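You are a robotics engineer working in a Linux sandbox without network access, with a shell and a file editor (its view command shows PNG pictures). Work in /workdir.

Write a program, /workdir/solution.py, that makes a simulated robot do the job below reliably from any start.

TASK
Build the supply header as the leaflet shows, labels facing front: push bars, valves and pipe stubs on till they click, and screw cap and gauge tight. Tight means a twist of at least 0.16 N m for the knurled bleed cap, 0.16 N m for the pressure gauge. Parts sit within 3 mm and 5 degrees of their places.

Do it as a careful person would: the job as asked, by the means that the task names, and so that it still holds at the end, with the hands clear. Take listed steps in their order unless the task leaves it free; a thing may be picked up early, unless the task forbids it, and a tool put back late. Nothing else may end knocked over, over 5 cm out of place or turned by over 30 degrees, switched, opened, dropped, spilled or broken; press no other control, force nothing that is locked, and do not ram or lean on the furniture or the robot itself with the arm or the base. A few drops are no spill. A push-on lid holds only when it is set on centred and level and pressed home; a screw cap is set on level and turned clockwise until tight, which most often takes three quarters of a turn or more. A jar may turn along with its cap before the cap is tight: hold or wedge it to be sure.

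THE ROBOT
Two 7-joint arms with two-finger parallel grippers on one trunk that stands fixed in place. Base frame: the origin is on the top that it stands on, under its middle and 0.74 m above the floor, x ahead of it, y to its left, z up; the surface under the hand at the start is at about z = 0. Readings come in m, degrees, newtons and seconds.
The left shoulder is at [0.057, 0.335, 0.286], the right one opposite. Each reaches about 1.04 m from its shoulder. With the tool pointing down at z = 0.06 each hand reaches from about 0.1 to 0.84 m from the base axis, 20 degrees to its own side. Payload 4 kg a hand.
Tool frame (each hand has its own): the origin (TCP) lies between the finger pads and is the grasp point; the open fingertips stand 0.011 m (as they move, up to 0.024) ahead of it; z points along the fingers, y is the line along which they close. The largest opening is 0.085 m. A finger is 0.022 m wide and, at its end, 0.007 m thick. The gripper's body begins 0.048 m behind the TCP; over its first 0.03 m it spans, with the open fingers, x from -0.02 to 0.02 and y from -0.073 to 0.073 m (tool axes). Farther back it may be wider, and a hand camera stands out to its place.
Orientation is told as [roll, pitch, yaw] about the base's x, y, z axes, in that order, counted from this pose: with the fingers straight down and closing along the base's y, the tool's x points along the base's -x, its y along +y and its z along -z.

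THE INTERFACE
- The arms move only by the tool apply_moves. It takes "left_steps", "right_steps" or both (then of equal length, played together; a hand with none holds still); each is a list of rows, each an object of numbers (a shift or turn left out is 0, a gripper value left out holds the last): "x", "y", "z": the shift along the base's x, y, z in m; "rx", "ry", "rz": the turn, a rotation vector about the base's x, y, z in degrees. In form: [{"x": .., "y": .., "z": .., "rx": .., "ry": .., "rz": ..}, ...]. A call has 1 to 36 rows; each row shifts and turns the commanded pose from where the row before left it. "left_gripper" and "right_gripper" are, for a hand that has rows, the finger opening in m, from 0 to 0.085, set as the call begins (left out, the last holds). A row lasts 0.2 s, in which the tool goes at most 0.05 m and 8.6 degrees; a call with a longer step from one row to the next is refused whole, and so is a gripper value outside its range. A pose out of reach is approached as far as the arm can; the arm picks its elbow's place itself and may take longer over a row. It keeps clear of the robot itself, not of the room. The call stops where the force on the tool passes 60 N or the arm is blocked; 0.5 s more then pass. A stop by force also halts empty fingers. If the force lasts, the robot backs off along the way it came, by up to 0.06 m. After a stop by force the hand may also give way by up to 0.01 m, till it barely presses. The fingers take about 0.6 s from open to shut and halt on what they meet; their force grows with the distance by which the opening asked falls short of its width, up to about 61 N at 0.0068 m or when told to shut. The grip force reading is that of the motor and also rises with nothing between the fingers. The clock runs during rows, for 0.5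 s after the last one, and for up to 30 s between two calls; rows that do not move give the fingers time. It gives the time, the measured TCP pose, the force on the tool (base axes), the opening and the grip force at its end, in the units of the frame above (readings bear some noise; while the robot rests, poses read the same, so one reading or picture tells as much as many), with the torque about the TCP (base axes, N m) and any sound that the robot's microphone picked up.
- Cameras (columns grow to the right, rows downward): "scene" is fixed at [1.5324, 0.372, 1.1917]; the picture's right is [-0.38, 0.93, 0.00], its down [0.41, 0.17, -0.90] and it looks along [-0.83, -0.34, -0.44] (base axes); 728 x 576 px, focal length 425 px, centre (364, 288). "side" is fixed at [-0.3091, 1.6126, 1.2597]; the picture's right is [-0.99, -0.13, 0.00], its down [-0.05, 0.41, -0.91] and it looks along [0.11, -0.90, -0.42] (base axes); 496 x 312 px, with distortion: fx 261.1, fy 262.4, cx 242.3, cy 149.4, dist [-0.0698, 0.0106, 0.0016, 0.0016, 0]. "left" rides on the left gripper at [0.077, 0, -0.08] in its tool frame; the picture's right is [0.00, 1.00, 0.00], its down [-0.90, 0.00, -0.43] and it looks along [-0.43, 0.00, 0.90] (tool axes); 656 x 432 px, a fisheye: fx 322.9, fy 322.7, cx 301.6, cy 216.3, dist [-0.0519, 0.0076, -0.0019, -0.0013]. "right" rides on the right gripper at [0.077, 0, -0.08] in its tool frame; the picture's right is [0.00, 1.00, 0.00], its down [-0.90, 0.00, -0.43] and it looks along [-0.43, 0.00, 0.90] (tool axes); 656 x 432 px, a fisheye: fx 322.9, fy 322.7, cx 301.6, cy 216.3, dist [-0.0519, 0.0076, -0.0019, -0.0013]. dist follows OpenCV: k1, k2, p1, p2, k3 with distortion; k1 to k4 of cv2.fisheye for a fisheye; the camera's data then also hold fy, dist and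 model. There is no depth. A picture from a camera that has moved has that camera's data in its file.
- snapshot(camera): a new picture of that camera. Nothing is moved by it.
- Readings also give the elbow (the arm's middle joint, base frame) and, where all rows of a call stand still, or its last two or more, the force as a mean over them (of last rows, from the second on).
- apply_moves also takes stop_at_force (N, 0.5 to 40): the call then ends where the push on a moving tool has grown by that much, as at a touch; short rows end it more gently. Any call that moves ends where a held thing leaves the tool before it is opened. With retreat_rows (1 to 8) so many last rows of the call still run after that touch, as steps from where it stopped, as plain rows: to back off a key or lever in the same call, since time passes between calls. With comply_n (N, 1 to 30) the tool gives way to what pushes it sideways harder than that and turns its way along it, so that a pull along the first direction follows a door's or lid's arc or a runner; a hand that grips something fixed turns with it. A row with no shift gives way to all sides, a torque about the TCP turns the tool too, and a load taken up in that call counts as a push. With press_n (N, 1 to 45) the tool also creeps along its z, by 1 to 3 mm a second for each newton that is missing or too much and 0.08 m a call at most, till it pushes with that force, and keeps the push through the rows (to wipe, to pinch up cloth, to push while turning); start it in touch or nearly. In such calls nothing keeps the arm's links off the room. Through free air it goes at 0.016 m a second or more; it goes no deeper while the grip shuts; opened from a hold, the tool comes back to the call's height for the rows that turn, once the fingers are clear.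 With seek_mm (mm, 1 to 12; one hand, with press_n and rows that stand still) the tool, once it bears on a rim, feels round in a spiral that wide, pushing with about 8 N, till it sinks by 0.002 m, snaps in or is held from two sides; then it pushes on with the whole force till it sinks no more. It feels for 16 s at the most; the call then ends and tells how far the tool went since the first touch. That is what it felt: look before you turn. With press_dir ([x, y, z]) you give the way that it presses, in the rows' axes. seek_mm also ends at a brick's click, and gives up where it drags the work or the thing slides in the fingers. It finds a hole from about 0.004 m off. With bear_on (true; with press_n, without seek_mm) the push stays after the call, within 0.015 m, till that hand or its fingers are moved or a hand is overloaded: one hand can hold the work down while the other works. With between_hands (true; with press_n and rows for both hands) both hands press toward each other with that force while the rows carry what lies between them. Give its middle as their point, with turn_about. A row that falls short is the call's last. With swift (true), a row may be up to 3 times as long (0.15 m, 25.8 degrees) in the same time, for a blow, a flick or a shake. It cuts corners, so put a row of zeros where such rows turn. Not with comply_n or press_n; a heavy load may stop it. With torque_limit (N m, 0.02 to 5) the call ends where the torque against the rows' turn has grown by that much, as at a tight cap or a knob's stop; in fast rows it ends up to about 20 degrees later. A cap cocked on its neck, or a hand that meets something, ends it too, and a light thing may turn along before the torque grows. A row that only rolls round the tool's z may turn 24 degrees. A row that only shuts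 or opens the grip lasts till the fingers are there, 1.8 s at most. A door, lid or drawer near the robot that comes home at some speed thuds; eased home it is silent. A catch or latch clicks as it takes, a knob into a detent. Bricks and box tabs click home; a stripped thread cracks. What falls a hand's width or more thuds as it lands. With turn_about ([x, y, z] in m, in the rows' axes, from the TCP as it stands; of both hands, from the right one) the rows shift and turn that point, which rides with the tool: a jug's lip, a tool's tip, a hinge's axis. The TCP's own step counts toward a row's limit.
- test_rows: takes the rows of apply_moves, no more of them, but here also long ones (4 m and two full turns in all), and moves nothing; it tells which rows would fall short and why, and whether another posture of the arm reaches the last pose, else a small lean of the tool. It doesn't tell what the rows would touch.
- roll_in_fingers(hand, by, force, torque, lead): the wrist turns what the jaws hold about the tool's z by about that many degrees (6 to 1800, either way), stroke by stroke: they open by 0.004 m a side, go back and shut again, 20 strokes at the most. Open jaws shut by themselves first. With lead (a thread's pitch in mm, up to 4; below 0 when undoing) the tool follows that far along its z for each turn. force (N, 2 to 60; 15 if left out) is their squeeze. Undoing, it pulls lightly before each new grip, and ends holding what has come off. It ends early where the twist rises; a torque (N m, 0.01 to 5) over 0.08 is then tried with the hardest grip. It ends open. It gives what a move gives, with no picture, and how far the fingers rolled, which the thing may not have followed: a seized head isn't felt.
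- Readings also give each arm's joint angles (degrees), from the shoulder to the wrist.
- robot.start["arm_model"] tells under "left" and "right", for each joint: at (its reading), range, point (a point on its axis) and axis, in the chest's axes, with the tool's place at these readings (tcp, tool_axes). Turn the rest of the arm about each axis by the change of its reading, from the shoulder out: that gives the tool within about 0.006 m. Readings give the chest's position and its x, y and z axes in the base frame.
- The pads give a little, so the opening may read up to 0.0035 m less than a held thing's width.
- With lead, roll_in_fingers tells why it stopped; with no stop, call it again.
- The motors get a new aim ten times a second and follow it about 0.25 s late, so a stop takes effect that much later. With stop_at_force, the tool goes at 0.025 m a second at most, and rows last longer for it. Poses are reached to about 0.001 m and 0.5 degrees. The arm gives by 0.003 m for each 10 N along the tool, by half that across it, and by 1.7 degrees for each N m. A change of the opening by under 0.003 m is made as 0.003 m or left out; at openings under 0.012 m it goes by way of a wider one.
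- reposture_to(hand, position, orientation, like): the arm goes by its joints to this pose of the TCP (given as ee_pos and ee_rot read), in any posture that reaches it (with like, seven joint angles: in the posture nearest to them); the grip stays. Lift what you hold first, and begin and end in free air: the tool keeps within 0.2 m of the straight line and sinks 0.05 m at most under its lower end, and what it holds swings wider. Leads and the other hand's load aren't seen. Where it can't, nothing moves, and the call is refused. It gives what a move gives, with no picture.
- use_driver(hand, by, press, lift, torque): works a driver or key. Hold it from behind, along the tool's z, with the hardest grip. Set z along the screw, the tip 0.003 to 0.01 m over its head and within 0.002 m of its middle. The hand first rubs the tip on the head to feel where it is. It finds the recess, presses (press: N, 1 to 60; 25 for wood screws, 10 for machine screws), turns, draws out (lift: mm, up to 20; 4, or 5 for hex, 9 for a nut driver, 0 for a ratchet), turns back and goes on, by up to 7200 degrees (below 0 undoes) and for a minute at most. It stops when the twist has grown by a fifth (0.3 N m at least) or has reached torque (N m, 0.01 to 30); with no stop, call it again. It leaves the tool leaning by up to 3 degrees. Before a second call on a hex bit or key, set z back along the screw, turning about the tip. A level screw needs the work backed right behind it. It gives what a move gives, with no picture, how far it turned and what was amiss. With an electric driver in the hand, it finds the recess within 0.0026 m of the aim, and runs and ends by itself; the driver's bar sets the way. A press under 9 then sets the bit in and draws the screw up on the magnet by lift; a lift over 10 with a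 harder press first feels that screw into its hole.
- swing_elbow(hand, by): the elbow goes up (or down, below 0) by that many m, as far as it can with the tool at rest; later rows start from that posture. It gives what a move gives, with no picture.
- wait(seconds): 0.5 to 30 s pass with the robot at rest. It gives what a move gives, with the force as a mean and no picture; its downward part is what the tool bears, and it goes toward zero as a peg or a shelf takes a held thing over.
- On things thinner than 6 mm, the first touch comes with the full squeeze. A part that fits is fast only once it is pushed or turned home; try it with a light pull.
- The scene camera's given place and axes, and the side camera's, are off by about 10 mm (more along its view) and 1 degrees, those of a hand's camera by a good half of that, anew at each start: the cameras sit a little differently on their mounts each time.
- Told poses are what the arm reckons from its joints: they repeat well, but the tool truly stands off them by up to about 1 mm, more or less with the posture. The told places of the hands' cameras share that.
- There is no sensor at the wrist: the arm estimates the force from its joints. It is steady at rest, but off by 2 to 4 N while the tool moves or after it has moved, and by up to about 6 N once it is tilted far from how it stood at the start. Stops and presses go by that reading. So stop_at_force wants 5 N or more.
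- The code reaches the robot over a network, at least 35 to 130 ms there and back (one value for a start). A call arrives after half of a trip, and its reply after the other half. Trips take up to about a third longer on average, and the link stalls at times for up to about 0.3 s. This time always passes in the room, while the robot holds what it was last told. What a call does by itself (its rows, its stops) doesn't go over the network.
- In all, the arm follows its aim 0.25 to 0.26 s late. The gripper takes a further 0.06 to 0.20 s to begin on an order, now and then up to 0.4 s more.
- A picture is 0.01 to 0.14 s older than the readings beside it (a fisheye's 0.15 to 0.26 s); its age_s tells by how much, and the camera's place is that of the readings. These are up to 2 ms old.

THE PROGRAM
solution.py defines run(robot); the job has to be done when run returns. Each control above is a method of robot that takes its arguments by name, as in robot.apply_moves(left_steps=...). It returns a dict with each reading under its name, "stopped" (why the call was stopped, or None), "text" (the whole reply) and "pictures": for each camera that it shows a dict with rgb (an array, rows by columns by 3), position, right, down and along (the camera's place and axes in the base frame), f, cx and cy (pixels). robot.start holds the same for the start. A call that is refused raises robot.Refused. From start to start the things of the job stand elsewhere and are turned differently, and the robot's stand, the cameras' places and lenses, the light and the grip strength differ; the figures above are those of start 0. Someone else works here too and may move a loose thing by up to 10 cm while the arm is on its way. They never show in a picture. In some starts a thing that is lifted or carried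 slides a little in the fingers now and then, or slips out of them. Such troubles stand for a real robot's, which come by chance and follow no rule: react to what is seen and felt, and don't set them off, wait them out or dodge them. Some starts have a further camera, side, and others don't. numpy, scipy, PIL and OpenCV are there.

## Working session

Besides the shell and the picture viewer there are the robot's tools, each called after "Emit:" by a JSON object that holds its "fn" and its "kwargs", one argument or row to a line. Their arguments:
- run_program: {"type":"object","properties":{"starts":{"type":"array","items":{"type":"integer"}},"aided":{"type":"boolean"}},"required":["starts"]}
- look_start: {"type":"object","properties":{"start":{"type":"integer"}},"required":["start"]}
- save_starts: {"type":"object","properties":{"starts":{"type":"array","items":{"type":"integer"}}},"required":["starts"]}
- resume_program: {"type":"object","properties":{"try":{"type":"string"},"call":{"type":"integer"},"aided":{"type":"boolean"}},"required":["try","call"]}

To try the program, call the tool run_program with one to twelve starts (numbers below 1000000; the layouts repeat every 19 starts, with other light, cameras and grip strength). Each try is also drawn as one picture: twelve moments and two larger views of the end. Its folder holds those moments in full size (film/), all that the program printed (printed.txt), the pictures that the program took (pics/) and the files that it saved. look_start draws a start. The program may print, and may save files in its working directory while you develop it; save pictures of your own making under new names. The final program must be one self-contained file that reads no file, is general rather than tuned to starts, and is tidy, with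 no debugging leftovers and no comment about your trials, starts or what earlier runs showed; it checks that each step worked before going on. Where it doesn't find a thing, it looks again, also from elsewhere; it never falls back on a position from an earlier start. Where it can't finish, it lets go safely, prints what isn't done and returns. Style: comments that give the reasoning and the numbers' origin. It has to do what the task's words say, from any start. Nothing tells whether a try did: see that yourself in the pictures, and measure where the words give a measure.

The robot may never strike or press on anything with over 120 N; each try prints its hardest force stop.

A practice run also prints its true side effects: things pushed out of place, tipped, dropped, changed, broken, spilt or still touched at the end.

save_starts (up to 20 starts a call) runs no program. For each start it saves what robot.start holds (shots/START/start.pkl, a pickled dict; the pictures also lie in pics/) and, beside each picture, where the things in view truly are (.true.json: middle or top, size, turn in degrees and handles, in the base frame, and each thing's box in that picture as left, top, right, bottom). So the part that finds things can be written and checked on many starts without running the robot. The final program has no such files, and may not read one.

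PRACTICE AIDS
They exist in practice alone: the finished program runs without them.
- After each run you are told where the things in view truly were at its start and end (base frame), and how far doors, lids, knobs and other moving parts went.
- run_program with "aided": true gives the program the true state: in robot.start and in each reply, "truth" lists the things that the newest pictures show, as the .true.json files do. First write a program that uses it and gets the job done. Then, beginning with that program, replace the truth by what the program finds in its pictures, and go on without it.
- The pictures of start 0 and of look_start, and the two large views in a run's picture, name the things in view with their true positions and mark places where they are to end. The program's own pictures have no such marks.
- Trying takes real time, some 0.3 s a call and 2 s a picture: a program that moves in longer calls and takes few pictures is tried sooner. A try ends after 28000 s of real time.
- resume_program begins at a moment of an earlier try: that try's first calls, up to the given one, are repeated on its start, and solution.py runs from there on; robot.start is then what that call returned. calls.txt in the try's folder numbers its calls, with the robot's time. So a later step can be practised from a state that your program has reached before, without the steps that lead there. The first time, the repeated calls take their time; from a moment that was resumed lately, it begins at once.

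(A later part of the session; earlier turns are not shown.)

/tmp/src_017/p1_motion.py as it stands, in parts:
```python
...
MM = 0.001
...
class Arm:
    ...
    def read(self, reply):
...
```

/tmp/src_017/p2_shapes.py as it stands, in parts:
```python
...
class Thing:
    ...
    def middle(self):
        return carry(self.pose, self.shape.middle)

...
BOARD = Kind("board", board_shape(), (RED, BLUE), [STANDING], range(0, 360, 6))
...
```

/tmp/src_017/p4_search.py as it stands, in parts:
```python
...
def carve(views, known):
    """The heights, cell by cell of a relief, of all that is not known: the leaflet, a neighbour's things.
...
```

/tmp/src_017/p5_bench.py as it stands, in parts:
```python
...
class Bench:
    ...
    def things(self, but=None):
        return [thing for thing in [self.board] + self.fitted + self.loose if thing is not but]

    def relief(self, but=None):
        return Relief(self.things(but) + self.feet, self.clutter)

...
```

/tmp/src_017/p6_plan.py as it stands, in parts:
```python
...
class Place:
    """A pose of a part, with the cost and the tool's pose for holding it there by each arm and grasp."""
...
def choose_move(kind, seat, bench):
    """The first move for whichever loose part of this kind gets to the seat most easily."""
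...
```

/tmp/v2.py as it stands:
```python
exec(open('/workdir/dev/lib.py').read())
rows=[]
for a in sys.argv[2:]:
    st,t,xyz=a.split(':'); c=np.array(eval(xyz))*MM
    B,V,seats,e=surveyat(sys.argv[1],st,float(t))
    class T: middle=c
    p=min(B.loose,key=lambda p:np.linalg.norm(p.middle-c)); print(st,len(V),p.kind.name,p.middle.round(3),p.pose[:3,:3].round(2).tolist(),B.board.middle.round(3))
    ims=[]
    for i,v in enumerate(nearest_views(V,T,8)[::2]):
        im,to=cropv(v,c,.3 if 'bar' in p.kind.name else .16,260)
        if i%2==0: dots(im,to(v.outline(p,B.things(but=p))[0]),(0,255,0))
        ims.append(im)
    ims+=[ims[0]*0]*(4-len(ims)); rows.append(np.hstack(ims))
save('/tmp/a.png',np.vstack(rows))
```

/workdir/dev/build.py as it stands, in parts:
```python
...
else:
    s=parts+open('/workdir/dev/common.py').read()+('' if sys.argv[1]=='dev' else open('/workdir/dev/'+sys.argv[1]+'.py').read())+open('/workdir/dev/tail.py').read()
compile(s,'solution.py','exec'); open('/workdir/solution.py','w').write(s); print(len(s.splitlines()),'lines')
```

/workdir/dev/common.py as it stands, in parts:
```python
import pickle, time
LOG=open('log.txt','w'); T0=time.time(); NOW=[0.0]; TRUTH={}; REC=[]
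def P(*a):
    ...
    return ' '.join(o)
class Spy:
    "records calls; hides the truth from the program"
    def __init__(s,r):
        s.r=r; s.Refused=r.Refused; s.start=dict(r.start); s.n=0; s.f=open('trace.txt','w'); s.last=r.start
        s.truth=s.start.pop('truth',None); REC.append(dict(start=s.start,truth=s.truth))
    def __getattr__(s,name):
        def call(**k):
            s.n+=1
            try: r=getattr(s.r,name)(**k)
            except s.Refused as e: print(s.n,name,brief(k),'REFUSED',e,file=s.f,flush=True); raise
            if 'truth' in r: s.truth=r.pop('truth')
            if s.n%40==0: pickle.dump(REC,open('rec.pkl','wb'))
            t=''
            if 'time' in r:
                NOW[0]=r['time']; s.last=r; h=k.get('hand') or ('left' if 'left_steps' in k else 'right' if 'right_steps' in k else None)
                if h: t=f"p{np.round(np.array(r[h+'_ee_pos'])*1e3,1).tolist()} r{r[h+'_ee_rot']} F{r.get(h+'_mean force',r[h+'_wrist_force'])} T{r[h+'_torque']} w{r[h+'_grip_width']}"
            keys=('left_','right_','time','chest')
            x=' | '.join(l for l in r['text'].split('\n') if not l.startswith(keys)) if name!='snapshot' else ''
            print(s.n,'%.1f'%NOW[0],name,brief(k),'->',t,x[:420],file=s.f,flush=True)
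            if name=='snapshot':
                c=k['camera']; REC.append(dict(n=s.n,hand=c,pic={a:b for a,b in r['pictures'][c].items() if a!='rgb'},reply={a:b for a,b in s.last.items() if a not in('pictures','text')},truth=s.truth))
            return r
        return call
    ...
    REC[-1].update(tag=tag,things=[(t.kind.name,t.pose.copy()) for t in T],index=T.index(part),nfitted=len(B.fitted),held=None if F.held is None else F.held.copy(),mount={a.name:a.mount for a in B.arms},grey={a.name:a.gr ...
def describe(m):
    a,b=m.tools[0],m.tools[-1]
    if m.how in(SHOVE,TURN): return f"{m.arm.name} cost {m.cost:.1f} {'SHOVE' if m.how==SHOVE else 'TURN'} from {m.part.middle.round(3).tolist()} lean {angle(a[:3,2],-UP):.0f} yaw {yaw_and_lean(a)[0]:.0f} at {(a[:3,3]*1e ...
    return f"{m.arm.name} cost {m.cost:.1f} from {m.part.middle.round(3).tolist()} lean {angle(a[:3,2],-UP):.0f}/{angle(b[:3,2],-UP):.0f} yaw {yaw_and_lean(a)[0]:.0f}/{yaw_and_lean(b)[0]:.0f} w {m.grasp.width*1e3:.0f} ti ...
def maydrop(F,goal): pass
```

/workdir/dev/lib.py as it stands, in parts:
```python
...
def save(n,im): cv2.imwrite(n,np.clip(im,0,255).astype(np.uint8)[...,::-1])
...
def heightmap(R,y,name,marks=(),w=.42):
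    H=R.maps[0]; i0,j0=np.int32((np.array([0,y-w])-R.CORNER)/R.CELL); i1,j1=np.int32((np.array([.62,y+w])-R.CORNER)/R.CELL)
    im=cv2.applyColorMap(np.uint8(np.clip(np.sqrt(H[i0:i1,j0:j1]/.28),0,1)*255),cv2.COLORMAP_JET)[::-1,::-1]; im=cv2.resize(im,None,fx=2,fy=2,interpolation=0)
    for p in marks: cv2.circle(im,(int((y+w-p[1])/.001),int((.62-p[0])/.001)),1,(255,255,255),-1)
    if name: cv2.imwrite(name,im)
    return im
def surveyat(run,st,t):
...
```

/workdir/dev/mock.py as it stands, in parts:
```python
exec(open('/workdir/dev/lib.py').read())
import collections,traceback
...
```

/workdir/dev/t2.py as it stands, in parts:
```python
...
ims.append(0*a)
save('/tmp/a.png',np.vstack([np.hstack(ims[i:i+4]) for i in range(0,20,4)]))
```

```bash
cd /workdir; grep -n -m1 -B7 -A4 "stops so far" runs/017_start139/trace.txt | cut -c1-520; grep -v -E "^ *[0-9.]+     [a-z]" runs/017_start139/log.txt | grep -E "yaw |TURN|inspect" | grep -v -E "locate|hand|above|cost .* seat" | cut -c1-150 | head -70
```

```text
349-349 829.3 apply_moves lx4[0.0, 0.0, 0.0, 0.0, 0.0, 0.0] press_n=10 press_dir=[0, 0, -1] seek_mm=3 -> p[307.1, 70.8, 102.8] r[0.0, 15.3, -17.4] F[-1.01, -0.47, 6.95] T[-0.01, 0.08, 0.03] w0.026 left joints allow a turn about the tool's z of: [360.0, -40.0] | the left tool went since the first touch: [0.0002, -0.0002, -0.0063] | stopped in row 4 (left hand): it sank and bears again, or is held from two sides; the commanded pose is now the measured one
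350-350 830.2 apply_moves lx1[0.0, 0.0, 0.0, -0.0, -0.4, 0.2] -> p[307.1, 70.8, 102.8] r[0.0, 15.3, -17.4] F[0.5, 0.1, 1.3] T[-0.03, 0.08, 0.03] w0.026 left joints allow a turn about the tool's z of: [360.0, -40.0]
351-351 831.2 apply_moves lx1[0.0, 0.0, 0.0, 0.0, 0.0, 0.0] left_gripper=0.039 -> p[307.0, 70.7, 102.8] r[0.4, 15.0, -17.3] F[1.27, 0.26, 1.91] T[-0.07, 0.15, 0.03] w0.0391 left joints allow a turn about the tool's z of: [360.0, -40.0]
352-352 833.1 apply_moves lx6[0.0, 0.0, 80.0, 0.0, 0.0, 0.0] -> p[306.7, 70.9, 182.7] r[0.4, 14.9, -17.4] F[0.3, 0.2, -0.4] T[-0.07, -0.03, -0.09] w0.0391 left joints allow a turn about the tool's z of: [360.0, -40.0]
353-353 833.1 test_rows lx18[1.1, 0.3, -49.6, -5.5, 4.6, -222.5] ->  every row is in reach
354-354 840.8 apply_moves lx32[1.1, 0.3, 0.4, -5.5, 4.6, -222.5] left_gripper=0.0 -> p[307.2, 70.7, 182.4] r[-0.5, 0.0, 119.9] F[0.8, 0.7, 0.0] T[-0.12, 0.31, -0.03] w0.0 left joints allow a turn about the tool's z of: [240.0, -270.0]
355-355 843.7 apply_moves lx11[0.6, 0.5, -50.3, -0.2, 0.4, 0.1] stop_at_force=7 -> p[307.8, 71.0, 139.1] r[0.0, -0.1, 120.0] F[-0.2, 0.0, 2.3] T[0.15, 0.01, 0.01] w0.0 left joints allow a turn about the tool's z of: [240.0, -260.0] | stopped in row 11 (left hand): the force on the tool changed by as much as was asked; the commanded pose now lies on the row's line, as far along as the tool got
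356:356 845.1 apply_moves lx15[0.0, 0.0, 0.0, 0.0, 0.0, 0.0] press_n=45 press_dir=[0, 0, -1] -> p[307.6, 70.8, 133.2] r[0.3, -0.7, 119.9] F[-1.32, 2.83, 16.65] T[0.11, 0.31, -0.03] w0.0 left joints allow a turn about the tool's z of: [230.0, -260.0] | heard: snap | stops so far: 1, the hardest at 60 N | stopped in row 4 (left hand): the force on the tool passed its limit at 60 N (the readings are from after the stop); the commanded pose is now the measured one
357-357 847.0 apply_moves lx6[0.0, 0.0, 80.0, 0.0, 0.0, 0.0] -> p[308.1, 71.2, 213.5] r[0.2, -0.4, 119.9] F[0.4, 0.8, -0.3] T[-0.21, 0.0, 0.06] w0.0 left joints allow a turn about the tool's z of: [160.0, -260.0] | stops so far: 1, the hardest at 60 N
358-358 847.0 test_rows lx10[-0.3, -0.0, -43.5, -0.4, 0.0, -119.9] ->  every row is in reach
359-359 852.1 apply_moves lx18[-0.3, -0.0, -43.5, -0.4, 0.0, -119.9] left_gripper=0.06 -> p[308.1, 70.9, 169.8] r[-0.1, -0.2, 0.1] F[0.6, 0.5, -0.7] T[0.01, 0.2, -0.07] w0.0605 left joints allow a turn about the tool's z of: [120.0, -360.0] | stops so far: 1, the hardest at 60 N
360-360 853.3 wait seconds=0.5 ->  stops so far: 1, the hardest at 60 N
 206.2 red bar left cost 8.7 from [0.416, 0.269, 0.013] lean 0/0 yaw 104/-180 w 26 tip 13 to [0.45, -0.14, 0.01] up 0
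 261.2 red bar right cost 1.0 from [0.45, -0.16, 0.013] lean 45/45 yaw -90/-90 w 15 tip 40 TIP [0.45, -0.12, 0.0] up 1
 293.1   tipped [ 0.3 -1.3 -5.2] 0.0156 true(0.5 -0.3 -0.7|yaw -0.0 tilt 0/0)
 327.0   inspect 0.83 0.9 true(0.1 0.3 0.1|yaw 0.1 tilt 0/0)
 327.0 blue bar left cost 11.9 SHOVE from [0.222, 0.064, 0.04] lean 20 yaw 120 at [156. 180.  52.] by [ 17. -29.   0.]
 430.5 blue bar right cost 10.5 from [0.223, 0.058, 0.031] lean 0/0 yaw 112/-180 w 26 tip 13 to [0.45, -0.2, 0.01] up 0
 482.4 blue bar right cost 0.5 from [0.45, -0.22, 0.013] lean 45/45 yaw 90/90 w 15 tip 40 TIP [0.45, -0.18, 0.0] up 1
 501.2   tipped [-0.9 -0.9 -4. ] 0.0156 true(-0.2 0.0 -0.6|yaw 0.4 tilt 0/1)
 542.2   inspect 0.83 0.1 true(-0.6 0.3 -0.4|yaw 0.1 tilt 0/0)
 673.2   inspect 0.62 0.8 true(-0.3 -0.4 -0.3|yaw 0.0 tilt 0/0)
 788.1   inspect 0.97 0.0 true(-0.4 -0.3 0.4|yaw 0.0 tilt 0/0)
 853.3   inspect 0.93 1.6 true(-0.6 -0.2 1.1|yaw -2.0 tilt 1/0)
 853.3   yaw -1.7 true(-0.6 -0.2 1.1|yaw -2.0 tilt 1/0)
 853.3 red valve left cost 12.0 from [0.321, 0.352, 0.027] lean 30/30 yaw -113/128 w 36 tip 31 to [0.39, 0.42, 0.0] up 1
 937.3 INJECTED TURN
 951.2   TURN left cost 0.3 TURN from [0.303, 0.128, 0.082] lean 0 yaw 105 at [308. 128. 124.] by [0. 0. 0.] -0.5
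 961.2   inspect 0.91 -0.4 true(-0.5 -1.2 -0.1|yaw 8.0 tilt 0/0)
 961.2   yaw 7.3 true(-0.5 -1.2 -0.1|yaw 8.0 tilt 0/0)
 972.0   TURN left cost 0.3 TURN from [0.303, 0.128, 0.082] lean 0 yaw 105 at [308. 128. 124.] by [0. 0. 0.] -1.5
 981.4   inspect 0.92 1.4 true(-0.3 -0.3 1.1|yaw 7.0 tilt 1/0)
 981.4   yaw 6.0 true(-0.3 -0.3 1.1|yaw 7.0 tilt 1/0)
 992.3   TURN left cost 0.3 TURN from [0.303, 0.128, 0.082] lean 0 yaw 105 at [308. 128. 124.] by [0. 0. 0.] -1.0
1001.8   inspect 0.91 0.4 true(-0.5 -1.1 0.1|yaw 7.0 tilt 0/0)
1001.8   yaw 6.3 true(-0.5 -1.1 0.1|yaw 7.0 tilt 0/0)
1035.2   inspect 0.93 0.2 true(-0.4 -0.2 -0.2|yaw -0.0 tilt 0/0)
1035.2   yaw -0.6 true(-0.4 -0.2 -0.2|yaw -0.0 tilt 0/0)
1207.9 INJECTED TURN
1215.9   TURN left cost 4.7 TURN from [0.303, 0.071, 0.082] lean 0 yaw 135 at [307.  71. 124.] by [0. 0. 0.] -1.0
1226.0   inspect 0.86 -0.3 true(-0.8 -0.4 0.1|yaw 0.0 tilt 0/0)
1226.0   yaw -9.7 true(-0.5 0.6 0.0|yaw -9.0 tilt 0/0)
1237.8   TURN left cost 4.7 TURN from [0.303, 0.071, 0.082] lean 0 yaw 135 at [308.  71. 124.] by [0. 0. 0.] -0.5
1248.8   inspect 0.87 -0.3 true(-0.8 -0.4 -0.1|yaw 0.0 tilt 0/0)
1248.8   yaw 1.0 true(-0.5 -0.3 -0.1|yaw 1.0 tilt 0/0)
1292.8   inspect 0.89 -0.4 true(-0.5 -0.1 -0.1|yaw 0.0 tilt 0/0)
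1292.8   yaw 7.8 true(-0.1 -0.1 -0.1|yaw 7.0 tilt 0/0)
1304.2   TURN right cost 4.7 TURN from [0.303, 0.128, 0.082] lean 0 yaw -120 at [308. 128. 124.] by [0. 0. 0.] -1.6
1314.6   inspect 0.88 -0.8 true(-0.6 -0.3 -0.3|yaw 0.0 tilt 0/0)
1314.6   yaw 0.1 true(-0.2 -0.2 -0.3|yaw -1.0 tilt 0/0)
1314.6 red stub right cost 15.6 SHOVE from [-0.004, 0.245, 0.008] lean 20 yaw -75 at [ 11. 189.  30.] by [-9. 33.  0.]
2131.9   inspect 0.92 0.2 true(-0.6 -0.2 -0.1|yaw -1.0 tilt 0/0)
2131.9   yaw -1.1 true(-0.6 -0.2 -0.1|yaw -1.0 tilt 0/0)
2171.8   inspect 0.9 1.9 true(-0.3 -0.3 0.8|yaw -0.0 tilt 1/0)
2171.8   yaw -0.1 true(-0.3 -0.3 0.8|yaw -0.0 tilt 1/0)
2267.9 blue valve left cost 15.5 from [0.312, 0.315, 0.012] lean 30/60 yaw 130/172 w 36 tip 28 to [0.39, -0.16, 0.0] up 1
2371.9 INJECTED TURN
2381.8   TURN right cost 0.2 TURN from [0.219, 0.185, 0.083] lean 0 yaw -105 at [223. 185. 125.] by [0. 0. 0.] -0.5
2391.6   inspect 0.92 0.2 true(0.1 0.8 -0.6|yaw -6.9 tilt 1/0)
2391.6   yaw -8.0 true(0.1 0.8 -0.6|yaw -6.9 tilt 1/0)
2402.6   TURN right cost 0.2 TURN from [0.219, 0.185, 0.083] lean 0 yaw -105 at [223. 185. 124.] by [0. 0. 0.] -1.0
2412.1   inspect 0.91 0.4 true(-0.2 -0.0 -0.6|yaw -5.9 tilt 1/0)
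2412.1   yaw -6.6 true(-0.2 -0.0 -0.6|yaw -5.9 tilt 1/0)
2422.7   TURN right cost 0.2 TURN from [0.219, 0.185, 0.083] lean 0 yaw -105 at [224. 185. 125.] by [0. 0. 0.] -1.0
2432.4   inspect 0.92 0.4 true(-0.2 -0.0 -0.6|yaw -5.9 tilt 1/0)
2432.4   yaw -6.6 true(-0.2 -0.0 -0.6|yaw -5.9 tilt 1/0)
2759.9   inspect 0.89 0.5 true(-0.6 0.6 -0.6|yaw 0.0 tilt 1/0)
2759.9   yaw -1.6 true(-0.2 -0.3 0.3|yaw -0.9 tilt 1/0)
2796.5   inspect 0.92 -0.8 true(-0.7 -0.3 -0.3|yaw 0.0 tilt 0/0)
2796.5   yaw 0.1 true(-0.3 -0.2 -0.3|yaw 0.1 tilt 0/0)
2796.5 blue stub right cost 19.3 from [0.139, 0.032, 0.008] lean 0/0 yaw 168/-60 w 15 tip 35 to [0.39, -0.11, 0.01] up 0
2829.6 blue stub right cost 11.7 from [0.41, -0.14, 0.008] lean 45/45 yaw 120/165 w 15 tip 44 to [0.39, -0.1, 0.0] up 1
2954.4 blue stub right cost 14.3 from [0.4, 0.04, 0.008] lean 31/60 yaw -19/105 w 15 tip 40 to [0.41, -0.0, 0.0] up 1
```

```bash
cd /workdir; awk '($2+0>945 && $2+0<996) || ($2+0>1230 && $2+0<1242)' runs/017_start139/trace.txt | grep -v -E "test_rows|snapshot|wait" | sed 's/left joints allow.*//; s/right joints allow.*//' | cut -c1-220; for s in 134 137 138 142 144 149 152 155 167; do echo == $s; grep -E "^ *[0-9.]+   (yaw|TURN)|INJECTED TURN" runs/017_start$s/log.txt | grep -A5 "INJECTED TURN" | awk '/INJECTED/{printf "\n"} /  yaw/{printf "%s(%s) ",$3,$7} /TURN [lr]/{printf "[%s %s/%s %s] ",$3,$12,$14,$NF}'; echo; done
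```

```text
398 945.3 apply_moves lx34[-0.8, 0.9, 52.3, -0.6, 0.6, -238.8] left_gripper=0.039 -> p[309.0, 127.3, 223.1] r[0.2, -0.1, 105.0] F[1.4, 0.5, -0.9] T[-0.09, 0.26, -0.08] w0.0389 
399 950.0 apply_moves lx20[-1.3, 0.7, -98.8, -0.0, -0.1, 0.0] stop_at_force=10 -> p[307.1, 127.2, 125.0] r[0.2, -0.2, 105.1] F[0.1, 0.8, 0.1] T[-0.02, 0.03, 0.01] w0.0389 
400 951.2 apply_moves lx1[0.0, 0.0, 0.0, 0.0, 0.0, 0.0] left_gripper=0.0 -> p[306.9, 127.5, 124.8] r[0.2, -0.2, 105.1] F[0.03, 0.77, -0.22] T[0.01, -0.03, 0.01] w0.0265 
401 952.0 apply_moves lx1[0.1, -0.1, -0.0, 0.0, -0.0, 7.0] -> p[307.0, 127.5, 124.8] r[0.2, -0.2, 111.7] F[1.6, -0.1, 0.8] T[0.13, 0.26, -0.22] w0.0265 
402 953.1 apply_moves lx1[0.0, 0.0, 0.0, 0.0, 0.0, 0.0] left_gripper=0.039 -> p[306.9, 127.5, 124.7] r[0.2, -0.2, 112.3] F[1.09, -0.41, 0.63] T[0.2, 0.23, -0.07] w0.0391 
403 955.2 apply_moves lx7[0.0, 0.0, 100.0, 0.0, 0.0, 0.0] -> p[306.9, 127.2, 225.7] r[0.2, -0.1, 112.2] F[1.5, 0.9, -0.4] T[-0.2, 0.33, 0.05] w0.0391 
405 960.0 apply_moves lx18[0.7, 0.8, -55.7, -0.2, -0.1, -112.2] left_gripper=0.06 -> p[306.8, 128.8, 169.2] r[-0.1, 0.1, -0.2] F[1.0, 0.2, 0.7] T[-0.1, 0.27, -0.1] w0.0605 
409 966.3 apply_moves lx16[1.0, -0.6, 54.6, 0.2, 0.0, 105.1] left_gripper=0.039 -> p[308.5, 129.0, 224.0] r[0.1, -0.1, 105.2] F[1.1, 0.8, 0.0] T[-0.14, 0.3, -0.1] w0.0391 
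410 971.0 apply_moves lx20[-0.7, -0.8, -100.0, -0.0, -0.0, -0.2] stop_at_force=10 -> p[308.6, 129.2, 123.3] r[0.2, -0.2, 105.2] F[0.6, -0.3, 0.8] T[0.01, -0.02, 0.09] w0.0391 
411 972.0 apply_moves lx1[0.0, 0.0, 0.0, 0.0, 0.0, 0.0] left_gripper=0.0 -> p[307.8, 128.9, 123.6] r[0.3, -0.2, 104.6] F[-1.11, -0.26, 0.17] T[-0.11, 0.08, 0.02] w0.0255 
412 972.9 apply_moves lx1[0.1, -0.0, -0.0, -0.0, 0.0, -7.3] -> p[308.1, 128.5, 123.6] r[0.3, -0.1, 97.7] F[-2.6, -1.4, -0.3] T[0.0, 0.06, 0.19] w0.0253 
413 973.9 apply_moves lx1[0.0, 0.0, 0.0, 0.0, 0.0, 0.0] left_gripper=0.039 -> p[308.3, 128.7, 123.5] r[-0.2, -0.3, 97.7] F[-0.62, -0.88, -0.23] T[0.18, 0.09, -0.06] w0.0396 
414 976.0 apply_moves lx7[0.0, 0.0, 100.0, 0.0, 0.0, 0.0] -> p[308.7, 128.4, 224.3] r[-0.2, -0.2, 97.7] F[0.9, -0.2, -1.1] T[0.01, 0.26, -0.06] w0.0396 
416 980.2 apply_moves lx16[-1.0, -0.2, -54.3, -0.0, 0.3, -97.7] left_gripper=0.06 -> p[307.2, 128.8, 169.5] r[0.2, -0.2, 0.0] F[1.1, 0.5, 0.1] T[-0.18, 0.26, 0.03] w0.0605 
420 986.4 apply_moves lx16[0.6, -0.6, 54.4, -0.2, -0.0, 105.0] left_gripper=0.039 -> p[307.1, 129.1, 223.7] r[0.1, 0.1, 105.0] F[-0.4, -0.6, 0.2] T[0.06, 0.02, -0.05] w0.0396 
421 991.0 apply_moves lx20[0.6, -0.8, -99.9, 0.2, 0.0, 0.0] stop_at_force=10 -> p[307.1, 128.8, 123.2] r[0.1, 0.1, 104.9] F[0.2, 0.2, 0.6] T[-0.04, 0.09, -0.07] w0.0396 
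422 992.3 apply_moves lx1[0.0, 0.0, 0.0, 0.0, 0.0, 0.0] left_gripper=0.0 -> p[307.1, 128.7, 123.5] r[0.1, 0.1, 104.9] F[-0.09, 0.07, 0.86] T[-0.04, 0.0, -0.05] w0.026 
423 993.1 apply_moves lx1[0.0, 0.1, -0.0, -0.0, 0.0, -6.0] -> p[307.1, 128.9, 123.5] r[0.0, 0.1, 99.0] F[2.0, -2.2, 0.7] T[0.37, 0.27, 0.1] w0.0253 
424 994.1 apply_moves lx1[0.0, 0.0, 0.0, 0.0, 0.0, 0.0] left_gripper=0.039 -> p[307.1, 128.9, 123.5] r[0.0, 0.1, 98.8] F[2.16, -2.32, 0.71] T[0.4, 0.3, 0.02] w0.0396 
558 1231.9 apply_moves lx20[0.4, 0.9, 13.4, -0.1, 0.1, 135.2] left_gripper=0.039 -> p[307.5, 70.7, 223.2] r[0.1, 0.0, 134.8] F[0.4, 0.3, -0.6] T[0.0, 0.16, -0.02] w0.0391 
559 1236.5 apply_moves lx20[0.3, 0.7, -99.3, 0.0, 0.1, 0.2] stop_at_force=10 -> p[307.7, 70.8, 123.3] r[0.1, -0.2, 135.2] F[0.4, -1.2, -0.2] T[0.11, 0.16, 0.09] w0.0391 
560 1237.8 apply_moves lx1[0.0, 0.0, 0.0, 0.0, 0.0, 0.0] left_gripper=0.0 -> p[307.7, 70.8, 123.2] r[0.1, -0.1, 135.2] F[0.34, -1.31, -0.13] T[0.13, 0.16, 0.09] w0.0265 
561 1238.9 apply_moves lx2[0.1, -0.0, -0.0, 0.0, 0.0, 9.7] -> p[307.7, 70.9, 123.2] r[0.1, -0.2, 144.7] F[0.4, 0.5, 0.6] T[-0.04, 0.11, 0.02] w0.0265 
562 1240.2 apply_moves lx1[0.0, 0.0, 0.0, 0.0, 0.0, 0.0] left_gripper=0.039 -> p[307.7, 70.8, 123.2] r[0.1, -0.2, 144.7] F[0.3, 0.36, 0.45] T[-0.09, 0.13, 0.13] w0.0391 
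== 134

[left 0/-135 -1.3] -9.7(-9.9) [left 0/-150 -0.6] 0.6(-0.0) 
[left 1/-135 -1.0] -6.6(-3.9) [left 1/-150 -0.6] 1.7(2.1) -1.5(-0.9) 
[left 10/-165 -1.8] 5.4(5.1) [left 10/-165 -1.0] -0.1(0.1) -0.2(0.1) 
== 137

[left 0/165 -1.3] 6.3(6.0) [left 0/165 -1.3] 1.0(-0.0) -2.2(-1.0) 
[left 10/165 -1.3] -4.7(-6.0) [left 10/165 -1.0] -0.8(-1.9) 0.2(0.0) 
== 138

== 142

[left 0/-165 -1.8] 5.4(5.1) [left 0/-165 -1.0] -1.1(0.1) -0.6(0.1) 
[left 0/-135 -1.0] -8.9(-6.9) [left 0/-150 -0.6] 1.5(2.1) 
[left 10/-165 -1.4] -5.1(-5.9) [left 10/-165 -1.4] -1.5(-0.8) -1.9(-2.0) 
== 144

[right 0/-105 -0.6] -8.3() [right 0/-105 -0.9] -7.1() [right 0/-105 -0.9] 
== 149

[left 0/150 -0.6] -7.8(-6.9) [left 0/150 -1.4] -3.0(-2.9) [left 0/150 -1.1] 
== 152

[left 0/-105 -0.7] 4.5(5.9) [left 0/-105 -0.7] 0.3(2.0) 
[left 0/165 -1.8] -4.5(-5.1) [left 0/165 -1.0] 0.3(-1.1) -0.5(-0.1) 
== 155

[left 10/165 -1.4] -4.8(-6.1) [left 10/165 -1.0] -1.2(-1.1) 
== 167

[left 0/105 -0.6] 7.3(7.0) [left 0/105 -1.0] 6.2(6.0) [left 0/105 -1.0] 
```

```bash
cd /workdir; cat > /tmp/v3.py <<'E'
# planner at a survey
exec(open('/workdir/dev/common.py').read().split('class Spy')[0].split('def P')[0].replace("LOG=open('log.txt','w');",'')) 
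exec(open('/workdir/dev/lib.py').read())
src=open('/workdir/dev/common.py').read(); exec(src[src.index('def describe'):src.index('def maydrop')])
import os
ims=[]
for a in sys.argv[2:]:
    st,t,xyz=a.split(':'); c=np.array(eval(xyz))*MM
    B,V,seats,e=surveyat(sys.argv[1],st,float(t))
    cf=f'/tmp/clutter_{sys.argv[1]}_{st}_{t}.npy'
    if os.path.exists(cf) and not os.environ.get('FRESH'): B.clutter=np.load(cf)
    else: B.clutter=carve(V,B.things()); np.save(cf,B.clutter)
    p=min(B.loose,key=lambda p:np.linalg.norm(p.middle-c)); seat=[s for k,s in seats if k is p.kind][0]
    B.loose=[q for q in B.loose]
    R=B.relief(but=p); H=Place(p.kind,p.pose,B.arms,R)
    print(st,p.kind.name,p.middle.round(3),'grasps here',np.isfinite(H.costs).sum(1),H.costs.min(1).round(1))
    t0=time.time()
    keep=B.loose; 
    others=[q for q in B.loose if q.kind is p.kind and q is not p]
    for q in others: q.kind=BOARD
    try: m=choose_move(p.kind,seat,B); print('   ',describe(m))
    except Trouble as x: print('   ',x)
    print('    %.0f s'%(time.time()-t0))
    ims.append(heightmap(B.relief(),B.board.middle[1],None,p.corners,.5))
save('/tmp/a.png',cv2.resize(np.vstack(ims)[...,::-1],None,fx=.7,fy=.7))
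E
export OMP_NUM_THREADS=1 OPENBLAS_NUM_THREADS=1
grep -E "survey|TROUBLE|cost" runs/017_start149/log.txt | awk '$1>1170 && $1<1950' | cut -c1-150;  grep -E "survey|TROUBLE|cost" runs/017_start167/log.txt | awk '$1>190 && $1<720' | cut -c1-150
python3 /tmp/v3.py 017 152:860:159,237,8 144:2000:316,-278,8 167:200:336,-155,21
```

```text
1172.4 TROUBLE INJECTED DROP of red stub at [0.327 0.233 0.24 ]
1247.1 survey 8 [('red stub', [0.47, 0.117, 0.008])]
1247.1 red stub right cost 10.1 SHOVE from [0.47, 0.117, 0.008] lean 0 yaw -15 at [455.  63.  27.] by [ 9. 33.  0.]
1361.3 survey 8 [('red stub', [0.474, 0.144, 0.008])]
1361.3 red stub right cost 10.3 SHOVE from [0.474, 0.144, 0.008] lean 0 yaw 0 at [474. 200.  27.] by [  0. -34.   0.]
1484.2 survey 8 [('red stub', [0.473, 0.122, 0.008])]
1484.2 red stub right cost 11.6 SHOVE from [0.473, 0.122, 0.008] lean 0 yaw -15 at [459.  70.  27.] by [ 9. 33.  0.]
1601.1 survey 8 [('red stub', [0.478, 0.15, 0.007])]
1601.1 TROUBLE no red stub can be got to its seat
1712.7 survey 8 [('red stub', [0.478, 0.15, 0.008])]
1712.7 TROUBLE no red stub can be got to its seat
1807.3 survey 8 [('red stub', [0.478, 0.15, 0.008])]
1807.3 red stub left cost 23.1 from [0.478, 0.15, 0.008] lean 15/0 yaw 179/150 w 71 tip 35 to [0.43, 0.09, 0.01] up 0
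1867.2 red stub left cost 11.8 from [0.41, 0.061, 0.008] lean 45/45 yaw 60/105 w 15 tip 44 to [0.43, 0.12, 0.0] up 1
1897.5 red stub left cost 0.5 from [0.43, 0.121, 0.035] lean 0/0 yaw 147/120 w 17 tip 37 seat
1928.0 blue valve left cost 6.2 from [0.237, 0.513, 0.027] lean 15/15 yaw -173/180 w 27 tip 33 seat
 197.2 TROUBLE INJECTED DROP of gauge at [ 0.307 -0.114  0.147]
 277.9 survey 15 [('red valve', [0.309, 0.218, 0.012]), ('gauge', [0.336, -0.155, 0.021])]
 277.9 gauge right cost 10.1 SHOVE from [0.336, -0.155, 0.021] lean 20 yaw -165 at [ 333. -114.   48.] by [  30. -110.    0.]
 410.8 survey 15 [('red valve', [0.309, 0.219, 0.012]), ('gauge', [0.338, -0.244, 0.019])]
 410.8 gauge right cost 8.1 SHOVE from [0.338, -0.244, 0.019] lean 0 yaw -180 at [ 338. -198.   33.] by [  0. -44.   0.]
 538.6 survey 15 [('red valve', [0.309, 0.218, 0.013]), ('gauge', [0.344, -0.272, 0.018])]
 538.6 gauge left cost 5.1 SHOVE from [0.344, -0.272, 0.018] lean 0 yaw 105 at [ 307. -282.   32.] by [33.  9.  0.]
 664.2 survey 15 [('red valve', [0.309, 0.218, 0.012]), ('gauge', [0.367, -0.274, 0.019])]
 664.2 gauge right cost 10.6 from [0.367, -0.274, 0.019] lean 39/30 yaw -119/135 w 42 tip 8 to [0.43, -0.27, 0.0] up 1
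 710.2 TROUBLE right arm: stopped in row 4 (right hand): the held thing left the tool; the commanded pose is now the measured oneTraceback (most recent call last):
  File "/tmp/v3.py", line 2, in <module>
    exec(open('/workdir/dev/common.py').read().split('class Spy')[0].split('def P')[0].replace("LOG=open('log.txt','w');",''))
    ~~~~^^^^^^^^^^^^^^^^^^^^^^^^^^^^^^^^^^^^^^^^^^^^^^^^^^^^^^^^^^^^^^^^^^^^^^^^^^^^^^^^^^^^^^^^^^^^^^^^^^^^^^^^^^^^^^^^^^^^^^
  File "<string>", line 3
    T0=time.time(); NOW=[0.0]; TRUTH={}; REC=[]
IndentationError: unexpected indent
```

View /tmp/a.png

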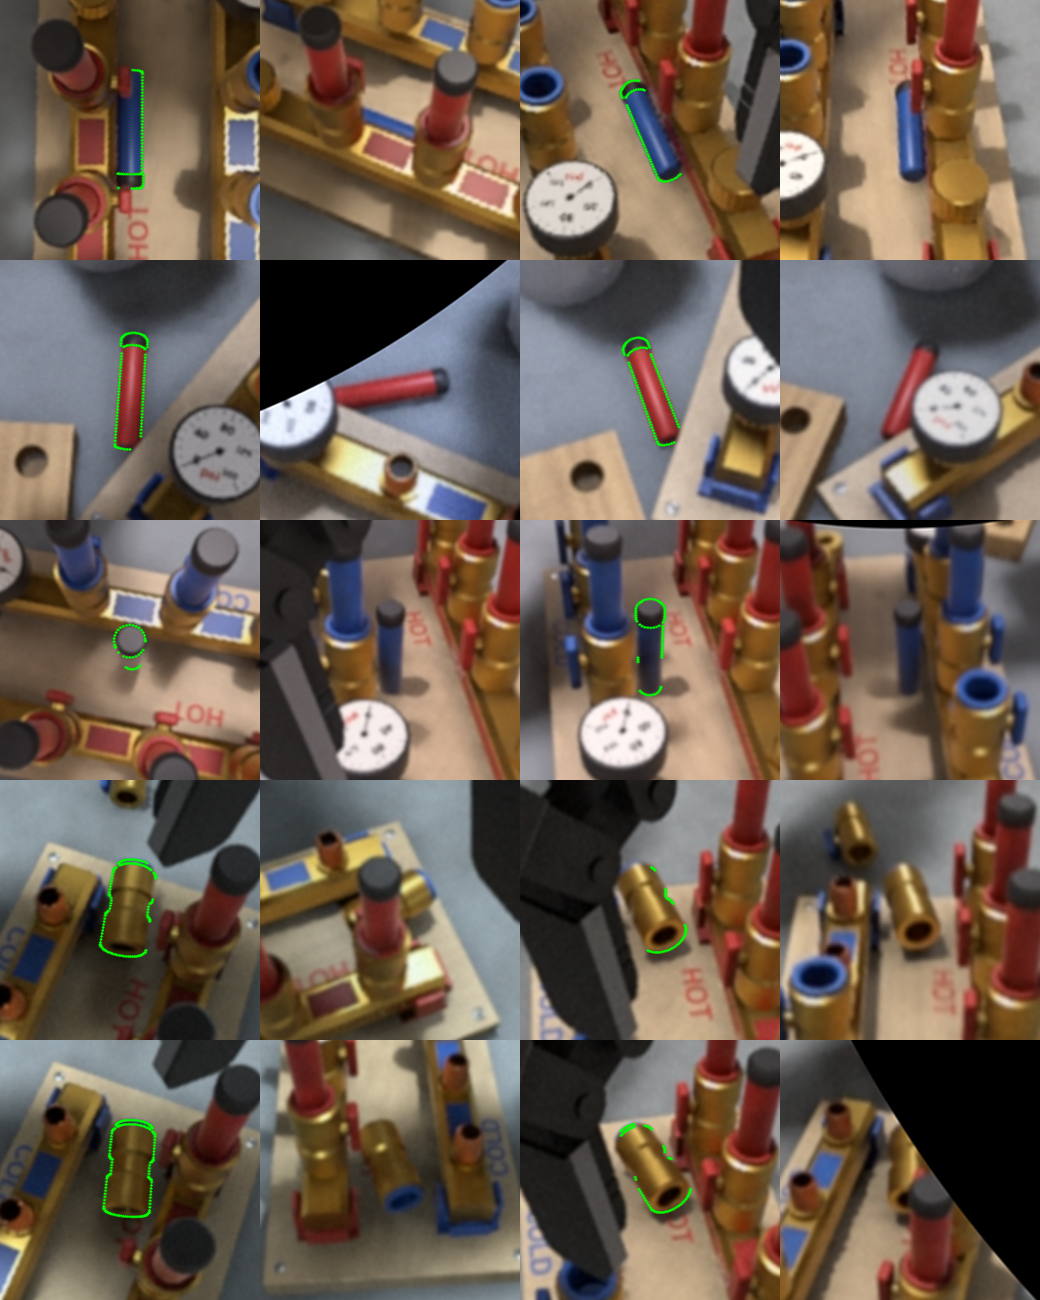

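```bash
cd /workdir; sed -i '2d' /tmp/v3.py; export OMP_NUM_THREADS=1 OPENBLAS_NUM_THREADS=1
python3 /tmp/v3.py 017 152:860:159,237,8 144:2000:316,-278,8 167:200:336,-155,21 149:1600:478,150,8
```

```text
152 red stub [0.16  0.237 0.009] grasps here [0 0] [inf inf]
    no red stub can be got to its seat
    7 s
144 red stub [ 0.316 -0.278  0.008] grasps here [0 0] [inf inf]
    no red stub can be got to its seat
    7 s
167 gauge [ 0.336 -0.155  0.021] grasps here [0 0] [inf inf]
    right cost 10.1 SHOVE from [0.336, -0.155, 0.021] lean 20 yaw -165 at [ 333. -114.   48.] by [  30. -110.    0.]
    4 s
149 red stub [0.478 0.15  0.007] grasps here [0 0] [inf inf]
    no red stub can be got to its seat
    7 s
```

View /tmp/a.png

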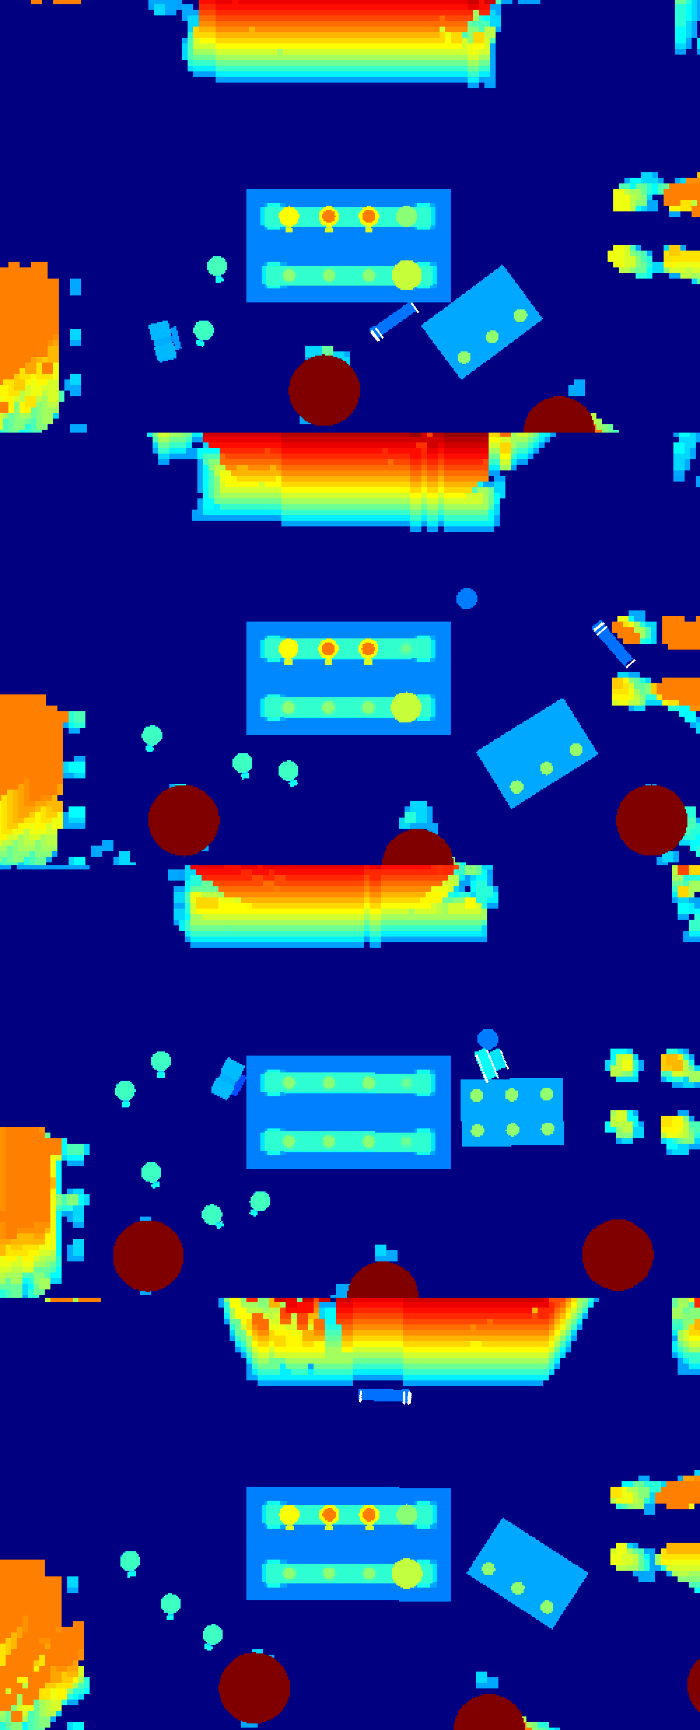

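```bash
cd /workdir; export OMP_NUM_THREADS=1 OPENBLAS_NUM_THREADS=1
grep -E "survey|TROUBLE|cost|lying|tipped|locate" runs/017_start154/log.txt | head -40 | cut -c1-170;  grep -E "survey|TROUBLE|cost|lying|shoved| bar [0-9]" runs/017_start162/log.txt | head -34| cut -c1-170
```

```text
  62.2 survey 17 [('red bar', [0.422, 0.537, 0.013])]
  62.2   lying [('hot header bar', [0.419, 0.54, 0.013], 90)] due 17
  62.2 blue bar left cost 4.0 from [0.413, 0.258, 0.025] lean 30/30 yaw -97/-90 w 26 tip 9 seat
 100.9   locate 0.72 0.88 (1.7 2.0 0.3|-0.0 -0.0 0.4) true(-2.7 0.5 -0.4|yaw -0.2 tilt 0/0)
 112.0 TROUBLE INJECTED DROP of blue bar at [0.224 0.406 0.257]
 182.1 survey 17 [('blue bar', [0.285, 0.392, 0.032]), ('red bar', [0.422, 0.538, 0.013])]
 182.1   lying [('hot header bar', [0.419, 0.54, 0.013], 90), ('cold header bar', [0.283, 0.393, 0.031], 90)] due 17
 182.1 red bar left cost 14.6 from [0.422, 0.538, 0.013] lean 15/15 yaw -91/120 w 26 tip 13 to [0.45, 0.23, 0.01] up 0
 223.6   locate 0.77 0.8 (-1.4 1.3 0.6|-0.0 -0.0 0.2) true(-1.5 0.9 -0.7|yaw 0.0 tilt 90/90)
 243.8 red bar left cost 4.4 from [0.43, 0.219, 0.013] lean 32/33 yaw 30/30 w 15 tip 41 TIP [0.45, 0.23, 0.0] up 1
 250.3   locate 0.57 0.86 (-0.5 -5.9 0.2|-0.0 -0.0 -0.9) true(2.7 1.9 -0.3|yaw 0.0 tilt 90/90)
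 250.3 red bar left cost 3.9 from [0.429, 0.213, 0.013] lean 32/33 yaw 29/29 w 15 tip 41 TIP [0.45, 0.23, 0.0] up 1
 253.9   locate 0.54 0.85 (0.3 0.7 0.1|-0.0 -0.0 0.0) true(2.4 1.2 -0.3|yaw 0.0 tilt 90/90)
 264.5   tipped [ 1.1 -0.8 -0.7] 0.0155 true(-0.9 1.3 -3.0|yaw 0.0 tilt 21/25)
 267.5 red bar left cost 3.6 SHOVE from [0.451, 0.226, 0.025] lean 0 yaw 105 at [416. 355.  28.] by [ 22. -81.   0.]
 277.9   locate 0.62 0.79 (-3.8 -2.1 0.2|0.0 0.0 0.2) true(0.7 2.4 -0.7|yaw 0.8 tilt 0/0)
 277.9 red bar left cost 3.2 SHOVE from [0.447, 0.224, 0.026] lean 0 yaw 105 at [413. 351.  28.] by [ 17. -62.   0.]
 286.5   locate 0.6 0.76 (0.1 0.3 0.2|0.0 0.0 0.0) true(0.7 2.1 -0.9|yaw 0.7 tilt 0/0)
 364.3 survey 17 [('blue bar', [0.284, 0.392, 0.031])]
 364.3   lying [('cold header bar', [0.283, 0.393, 0.031], 90)] due 17
 364.3 red bar left cost 2.6 SHOVE from [0.453, 0.197, 0.027] lean 0 yaw 105 at [423. 308.  27.] by [  9. -33.   0.]
 410.4   locate 0.63 0.79 (-3.7 -2.5 -0.3|-0.0 -0.0 -1.2) true(4.7 5.1 -1.4|yaw 1.1 tilt 0/1)
 495.6 survey 17 [('blue bar', [0.284, 0.392, 0.032])]
 495.6   lying [('cold header bar', [0.283, 0.393, 0.031], 90)] due 17
 495.6 red bar left cost 1.5 SHOVE from [0.461, 0.179, 0.026] lean 0 yaw -150 at [392. 298.  27.] by [ 17. -29.   0.]
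 539.0   locate 0.58 0.84 (-0.1 -1.9 0.4|-0.0 -0.0 0.0) true(0.6 3.9 -1.0|yaw 0.6 tilt 0/0)
 612.5 survey 17 [('blue bar', [0.285, 0.392, 0.031])]
 612.5   lying [('cold header bar', [0.283, 0.393, 0.031], 90)] due 17
 612.5 red bar left cost 1.5 SHOVE from [0.476, 0.152, 0.026] lean 0 yaw -150 at [407. 271.  28.] by [ 17. -29.   0.]
 657.5   locate 0.6 0.84 (0.8 -0.9 0.2|-0.0 -0.0 -0.1) true(-0.4 3.1 -1.3|yaw 0.1 tilt 0/1)
 736.3 survey 17 [('blue bar', [0.285, 0.392, 0.032])]
 736.3   lying [('cold header bar', [0.283, 0.393, 0.031], 90)] due 17
 736.3 TROUBLE the red bar gets no nearer to its seat
 833.0 survey 17 [('blue bar', [0.284, 0.392, 0.031])]
 833.0   lying [('cold header bar', [0.283, 0.393, 0.031], 90)] due 17
 833.0 red bar left cost 2.2 SHOVE from [0.49, 0.127, 0.026] lean 0 yaw 30 at [421. 246.  27.] by [ 27. -47.   0.]
 867.4   locate 0.52 0.85 (-0.4 -0.2 0.3|-0.0 -0.0 -0.1) true(1.7 2.7 -1.4|yaw 0.5 tilt 0/1)
 951.7 survey 17 [('blue bar', [0.285, 0.392, 0.032])]
 951.7   lying [('cold header bar', [0.283, 0.393, 0.031], 90)] due 17
 951.7 red bar left cost 3.0 SHOVE from [0.513, 0.084, 0.025] lean 0 yaw 150 at [574.  49.  27.] by [-29.  17.   0.]
  75.4     red bar 0 [0.78 0.7 ] [0.458 0.234 0.025] [-0.  0.  1.]
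  75.4     blue bar 0 [0.83 0.77] [ 0.425 -0.047  0.013] [ 1. -0. -0.]
  75.4 survey 17 [('blue bar', [0.424, -0.047, 0.013])]
  75.4   lying [('cold header bar', [0.425, -0.046, 0.013], 90)] due 17
  75.4 red bar left cost 1.2 from [0.458, 0.234, 0.025] lean 0/0 yaw 90/90 w 26 tip 3 seat
 123.2 TROUBLE INJECTED DROP of red bar at [0.308 0.1   0.214]
 203.1   perched? red bar 0.02 0.22
 203.1   perched? blue bar 0.02 0.23
 203.1     red bar 5 [0.52 0.36] [0.362 0.102 0.037] [-0.9  0.2  0.3]
 203.1     blue bar 0 [0.83 0.7 ] [ 0.425 -0.047  0.013] [ 1. -0. -0.]
 203.1     red bar 7 [0.43 0.09] [0.046 0.529 0.025] [0. 0. 1.]
 203.1     blue bar 2 [0.69 0.65] [0.363 0.102 0.037] [ 0.9 -0.2  0.3]
 203.1 survey 17 [('blue bar', [0.425, -0.047, 0.013]), ('red bar', [0.363, 0.102, 0.037])]
 203.1   lying [('hot header bar', [0.364, 0.104, 0.037], 77), ('cold header bar', [0.425, -0.046, 0.013], 90)] due 17
 203.1 red bar left cost 12.9 SHOVE from [0.363, 0.102, 0.037] lean 0 yaw 90 at [363. -38.  43.] by [ 0. 34.  0.]
 254.9   shoved (0.4 33.7 0.8|-0.2 -0.1 -0.0) [-0.6 -3.5  1.4]
 332.0   perched? red bar 0.01 0.24
 332.0   perched? blue bar 0.02 0.25
 332.0     red bar 0 [0.66 0.28] [0.37  0.123 0.013] [ 1. -0.  0.]
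 332.0     blue bar 0 [0.83 0.63] [ 0.425 -0.047  0.013] [ 1. -0. -0.]
 332.0     red bar 1 [0.8  0.63] [0.365 0.123 0.035] [ 1.  -0.2  0.3]
 332.0 survey 17 [('blue bar', [0.425, -0.047, 0.013]), ('red bar', [0.365, 0.123, 0.035])]
 332.0   lying [('hot header bar', [0.366, 0.123, 0.035], 77), ('cold header bar', [0.425, -0.046, 0.013], 90)] due 17
 332.0 red bar left cost 10.7 SHOVE from [0.365, 0.123, 0.035] lean 0 yaw 75 at [401. 258.  26.] by [ -9. -33.   0.]
 384.4   shoved (-9.0 -33.1 0.4|-0.1 -0.1 -0.1) [2.7 1.1 1.3]
 461.2   perched? red bar 0.02 0.21
 461.2   perched? blue bar 0.03 0.24
 461.2     blue bar 6 [0.69 0.26] [0.404 0.065 0.013] [ 1.  0. -0.]
 461.2     blue bar 0 [0.84 0.7 ] [ 0.425 -0.047  0.013] [ 1. -0. -0.]
 461.2     red bar 3 [0.42 0.09] [0.091 0.528 0.025] [-0.  0.  1.]
 461.2     red bar 7 [0.54 0.18] [0.359 0.175 0.013] [ 1. -0.  0.]
 461.2     red bar 4 [0.39 0.12] [0.094 0.566 0.025] [-0.  0.  1.]
 461.2     red bar 7 [0.68 0.35] [0.369 0.065 0.042] [ 0.9 -0.1  0.4]
 461.2     blue bar 2 [0.37 0.08] [0.114 0.529 0.025] [ 0. -0.  1.]
```

```bash
cd /workdir; export OMP_NUM_THREADS=1 OPENBLAS_NUM_THREADS=1
python3 /tmp/v2.py 017 162:200:364,104,37 162:460:366,90,37 154:180:283,393,31 139:200:222,64,40; grep "lying" runs/017_start162/log.txt | sed -n 4p
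```

```text
162 14 red bar [0.363 0.102 0.037] [[0.26, -0.07, -0.96], [0.18, 0.98, -0.02], [0.95, -0.17, 0.27]] [0.264 0.099 0.022]
162 14 blue bar [ 0.425 -0.047  0.013] [[0.0, 0.18, 0.98], [-0.0, -0.98, 0.18], [1.0, -0.0, -0.0]] [0.264 0.099 0.022]
154 14 blue bar [0.285 0.392 0.032] [[-0.02, 0.02, 1.0], [-0.0, 1.0, -0.02], [-1.0, -0.01, -0.02]] [0.266 0.399 0.022]
139 14 blue bar [0.222 0.064 0.04 ] [[0.5, -0.41, -0.76], [0.23, 0.91, -0.34], [0.83, 0.0, 0.55]] [0.265 0.1   0.022]
 461.2   lying [('hot header bar', [0.364, 0.122, 0.036], 73), ('cold header bar', [0.425, -0.046, 0.013], 90)] due 17
```

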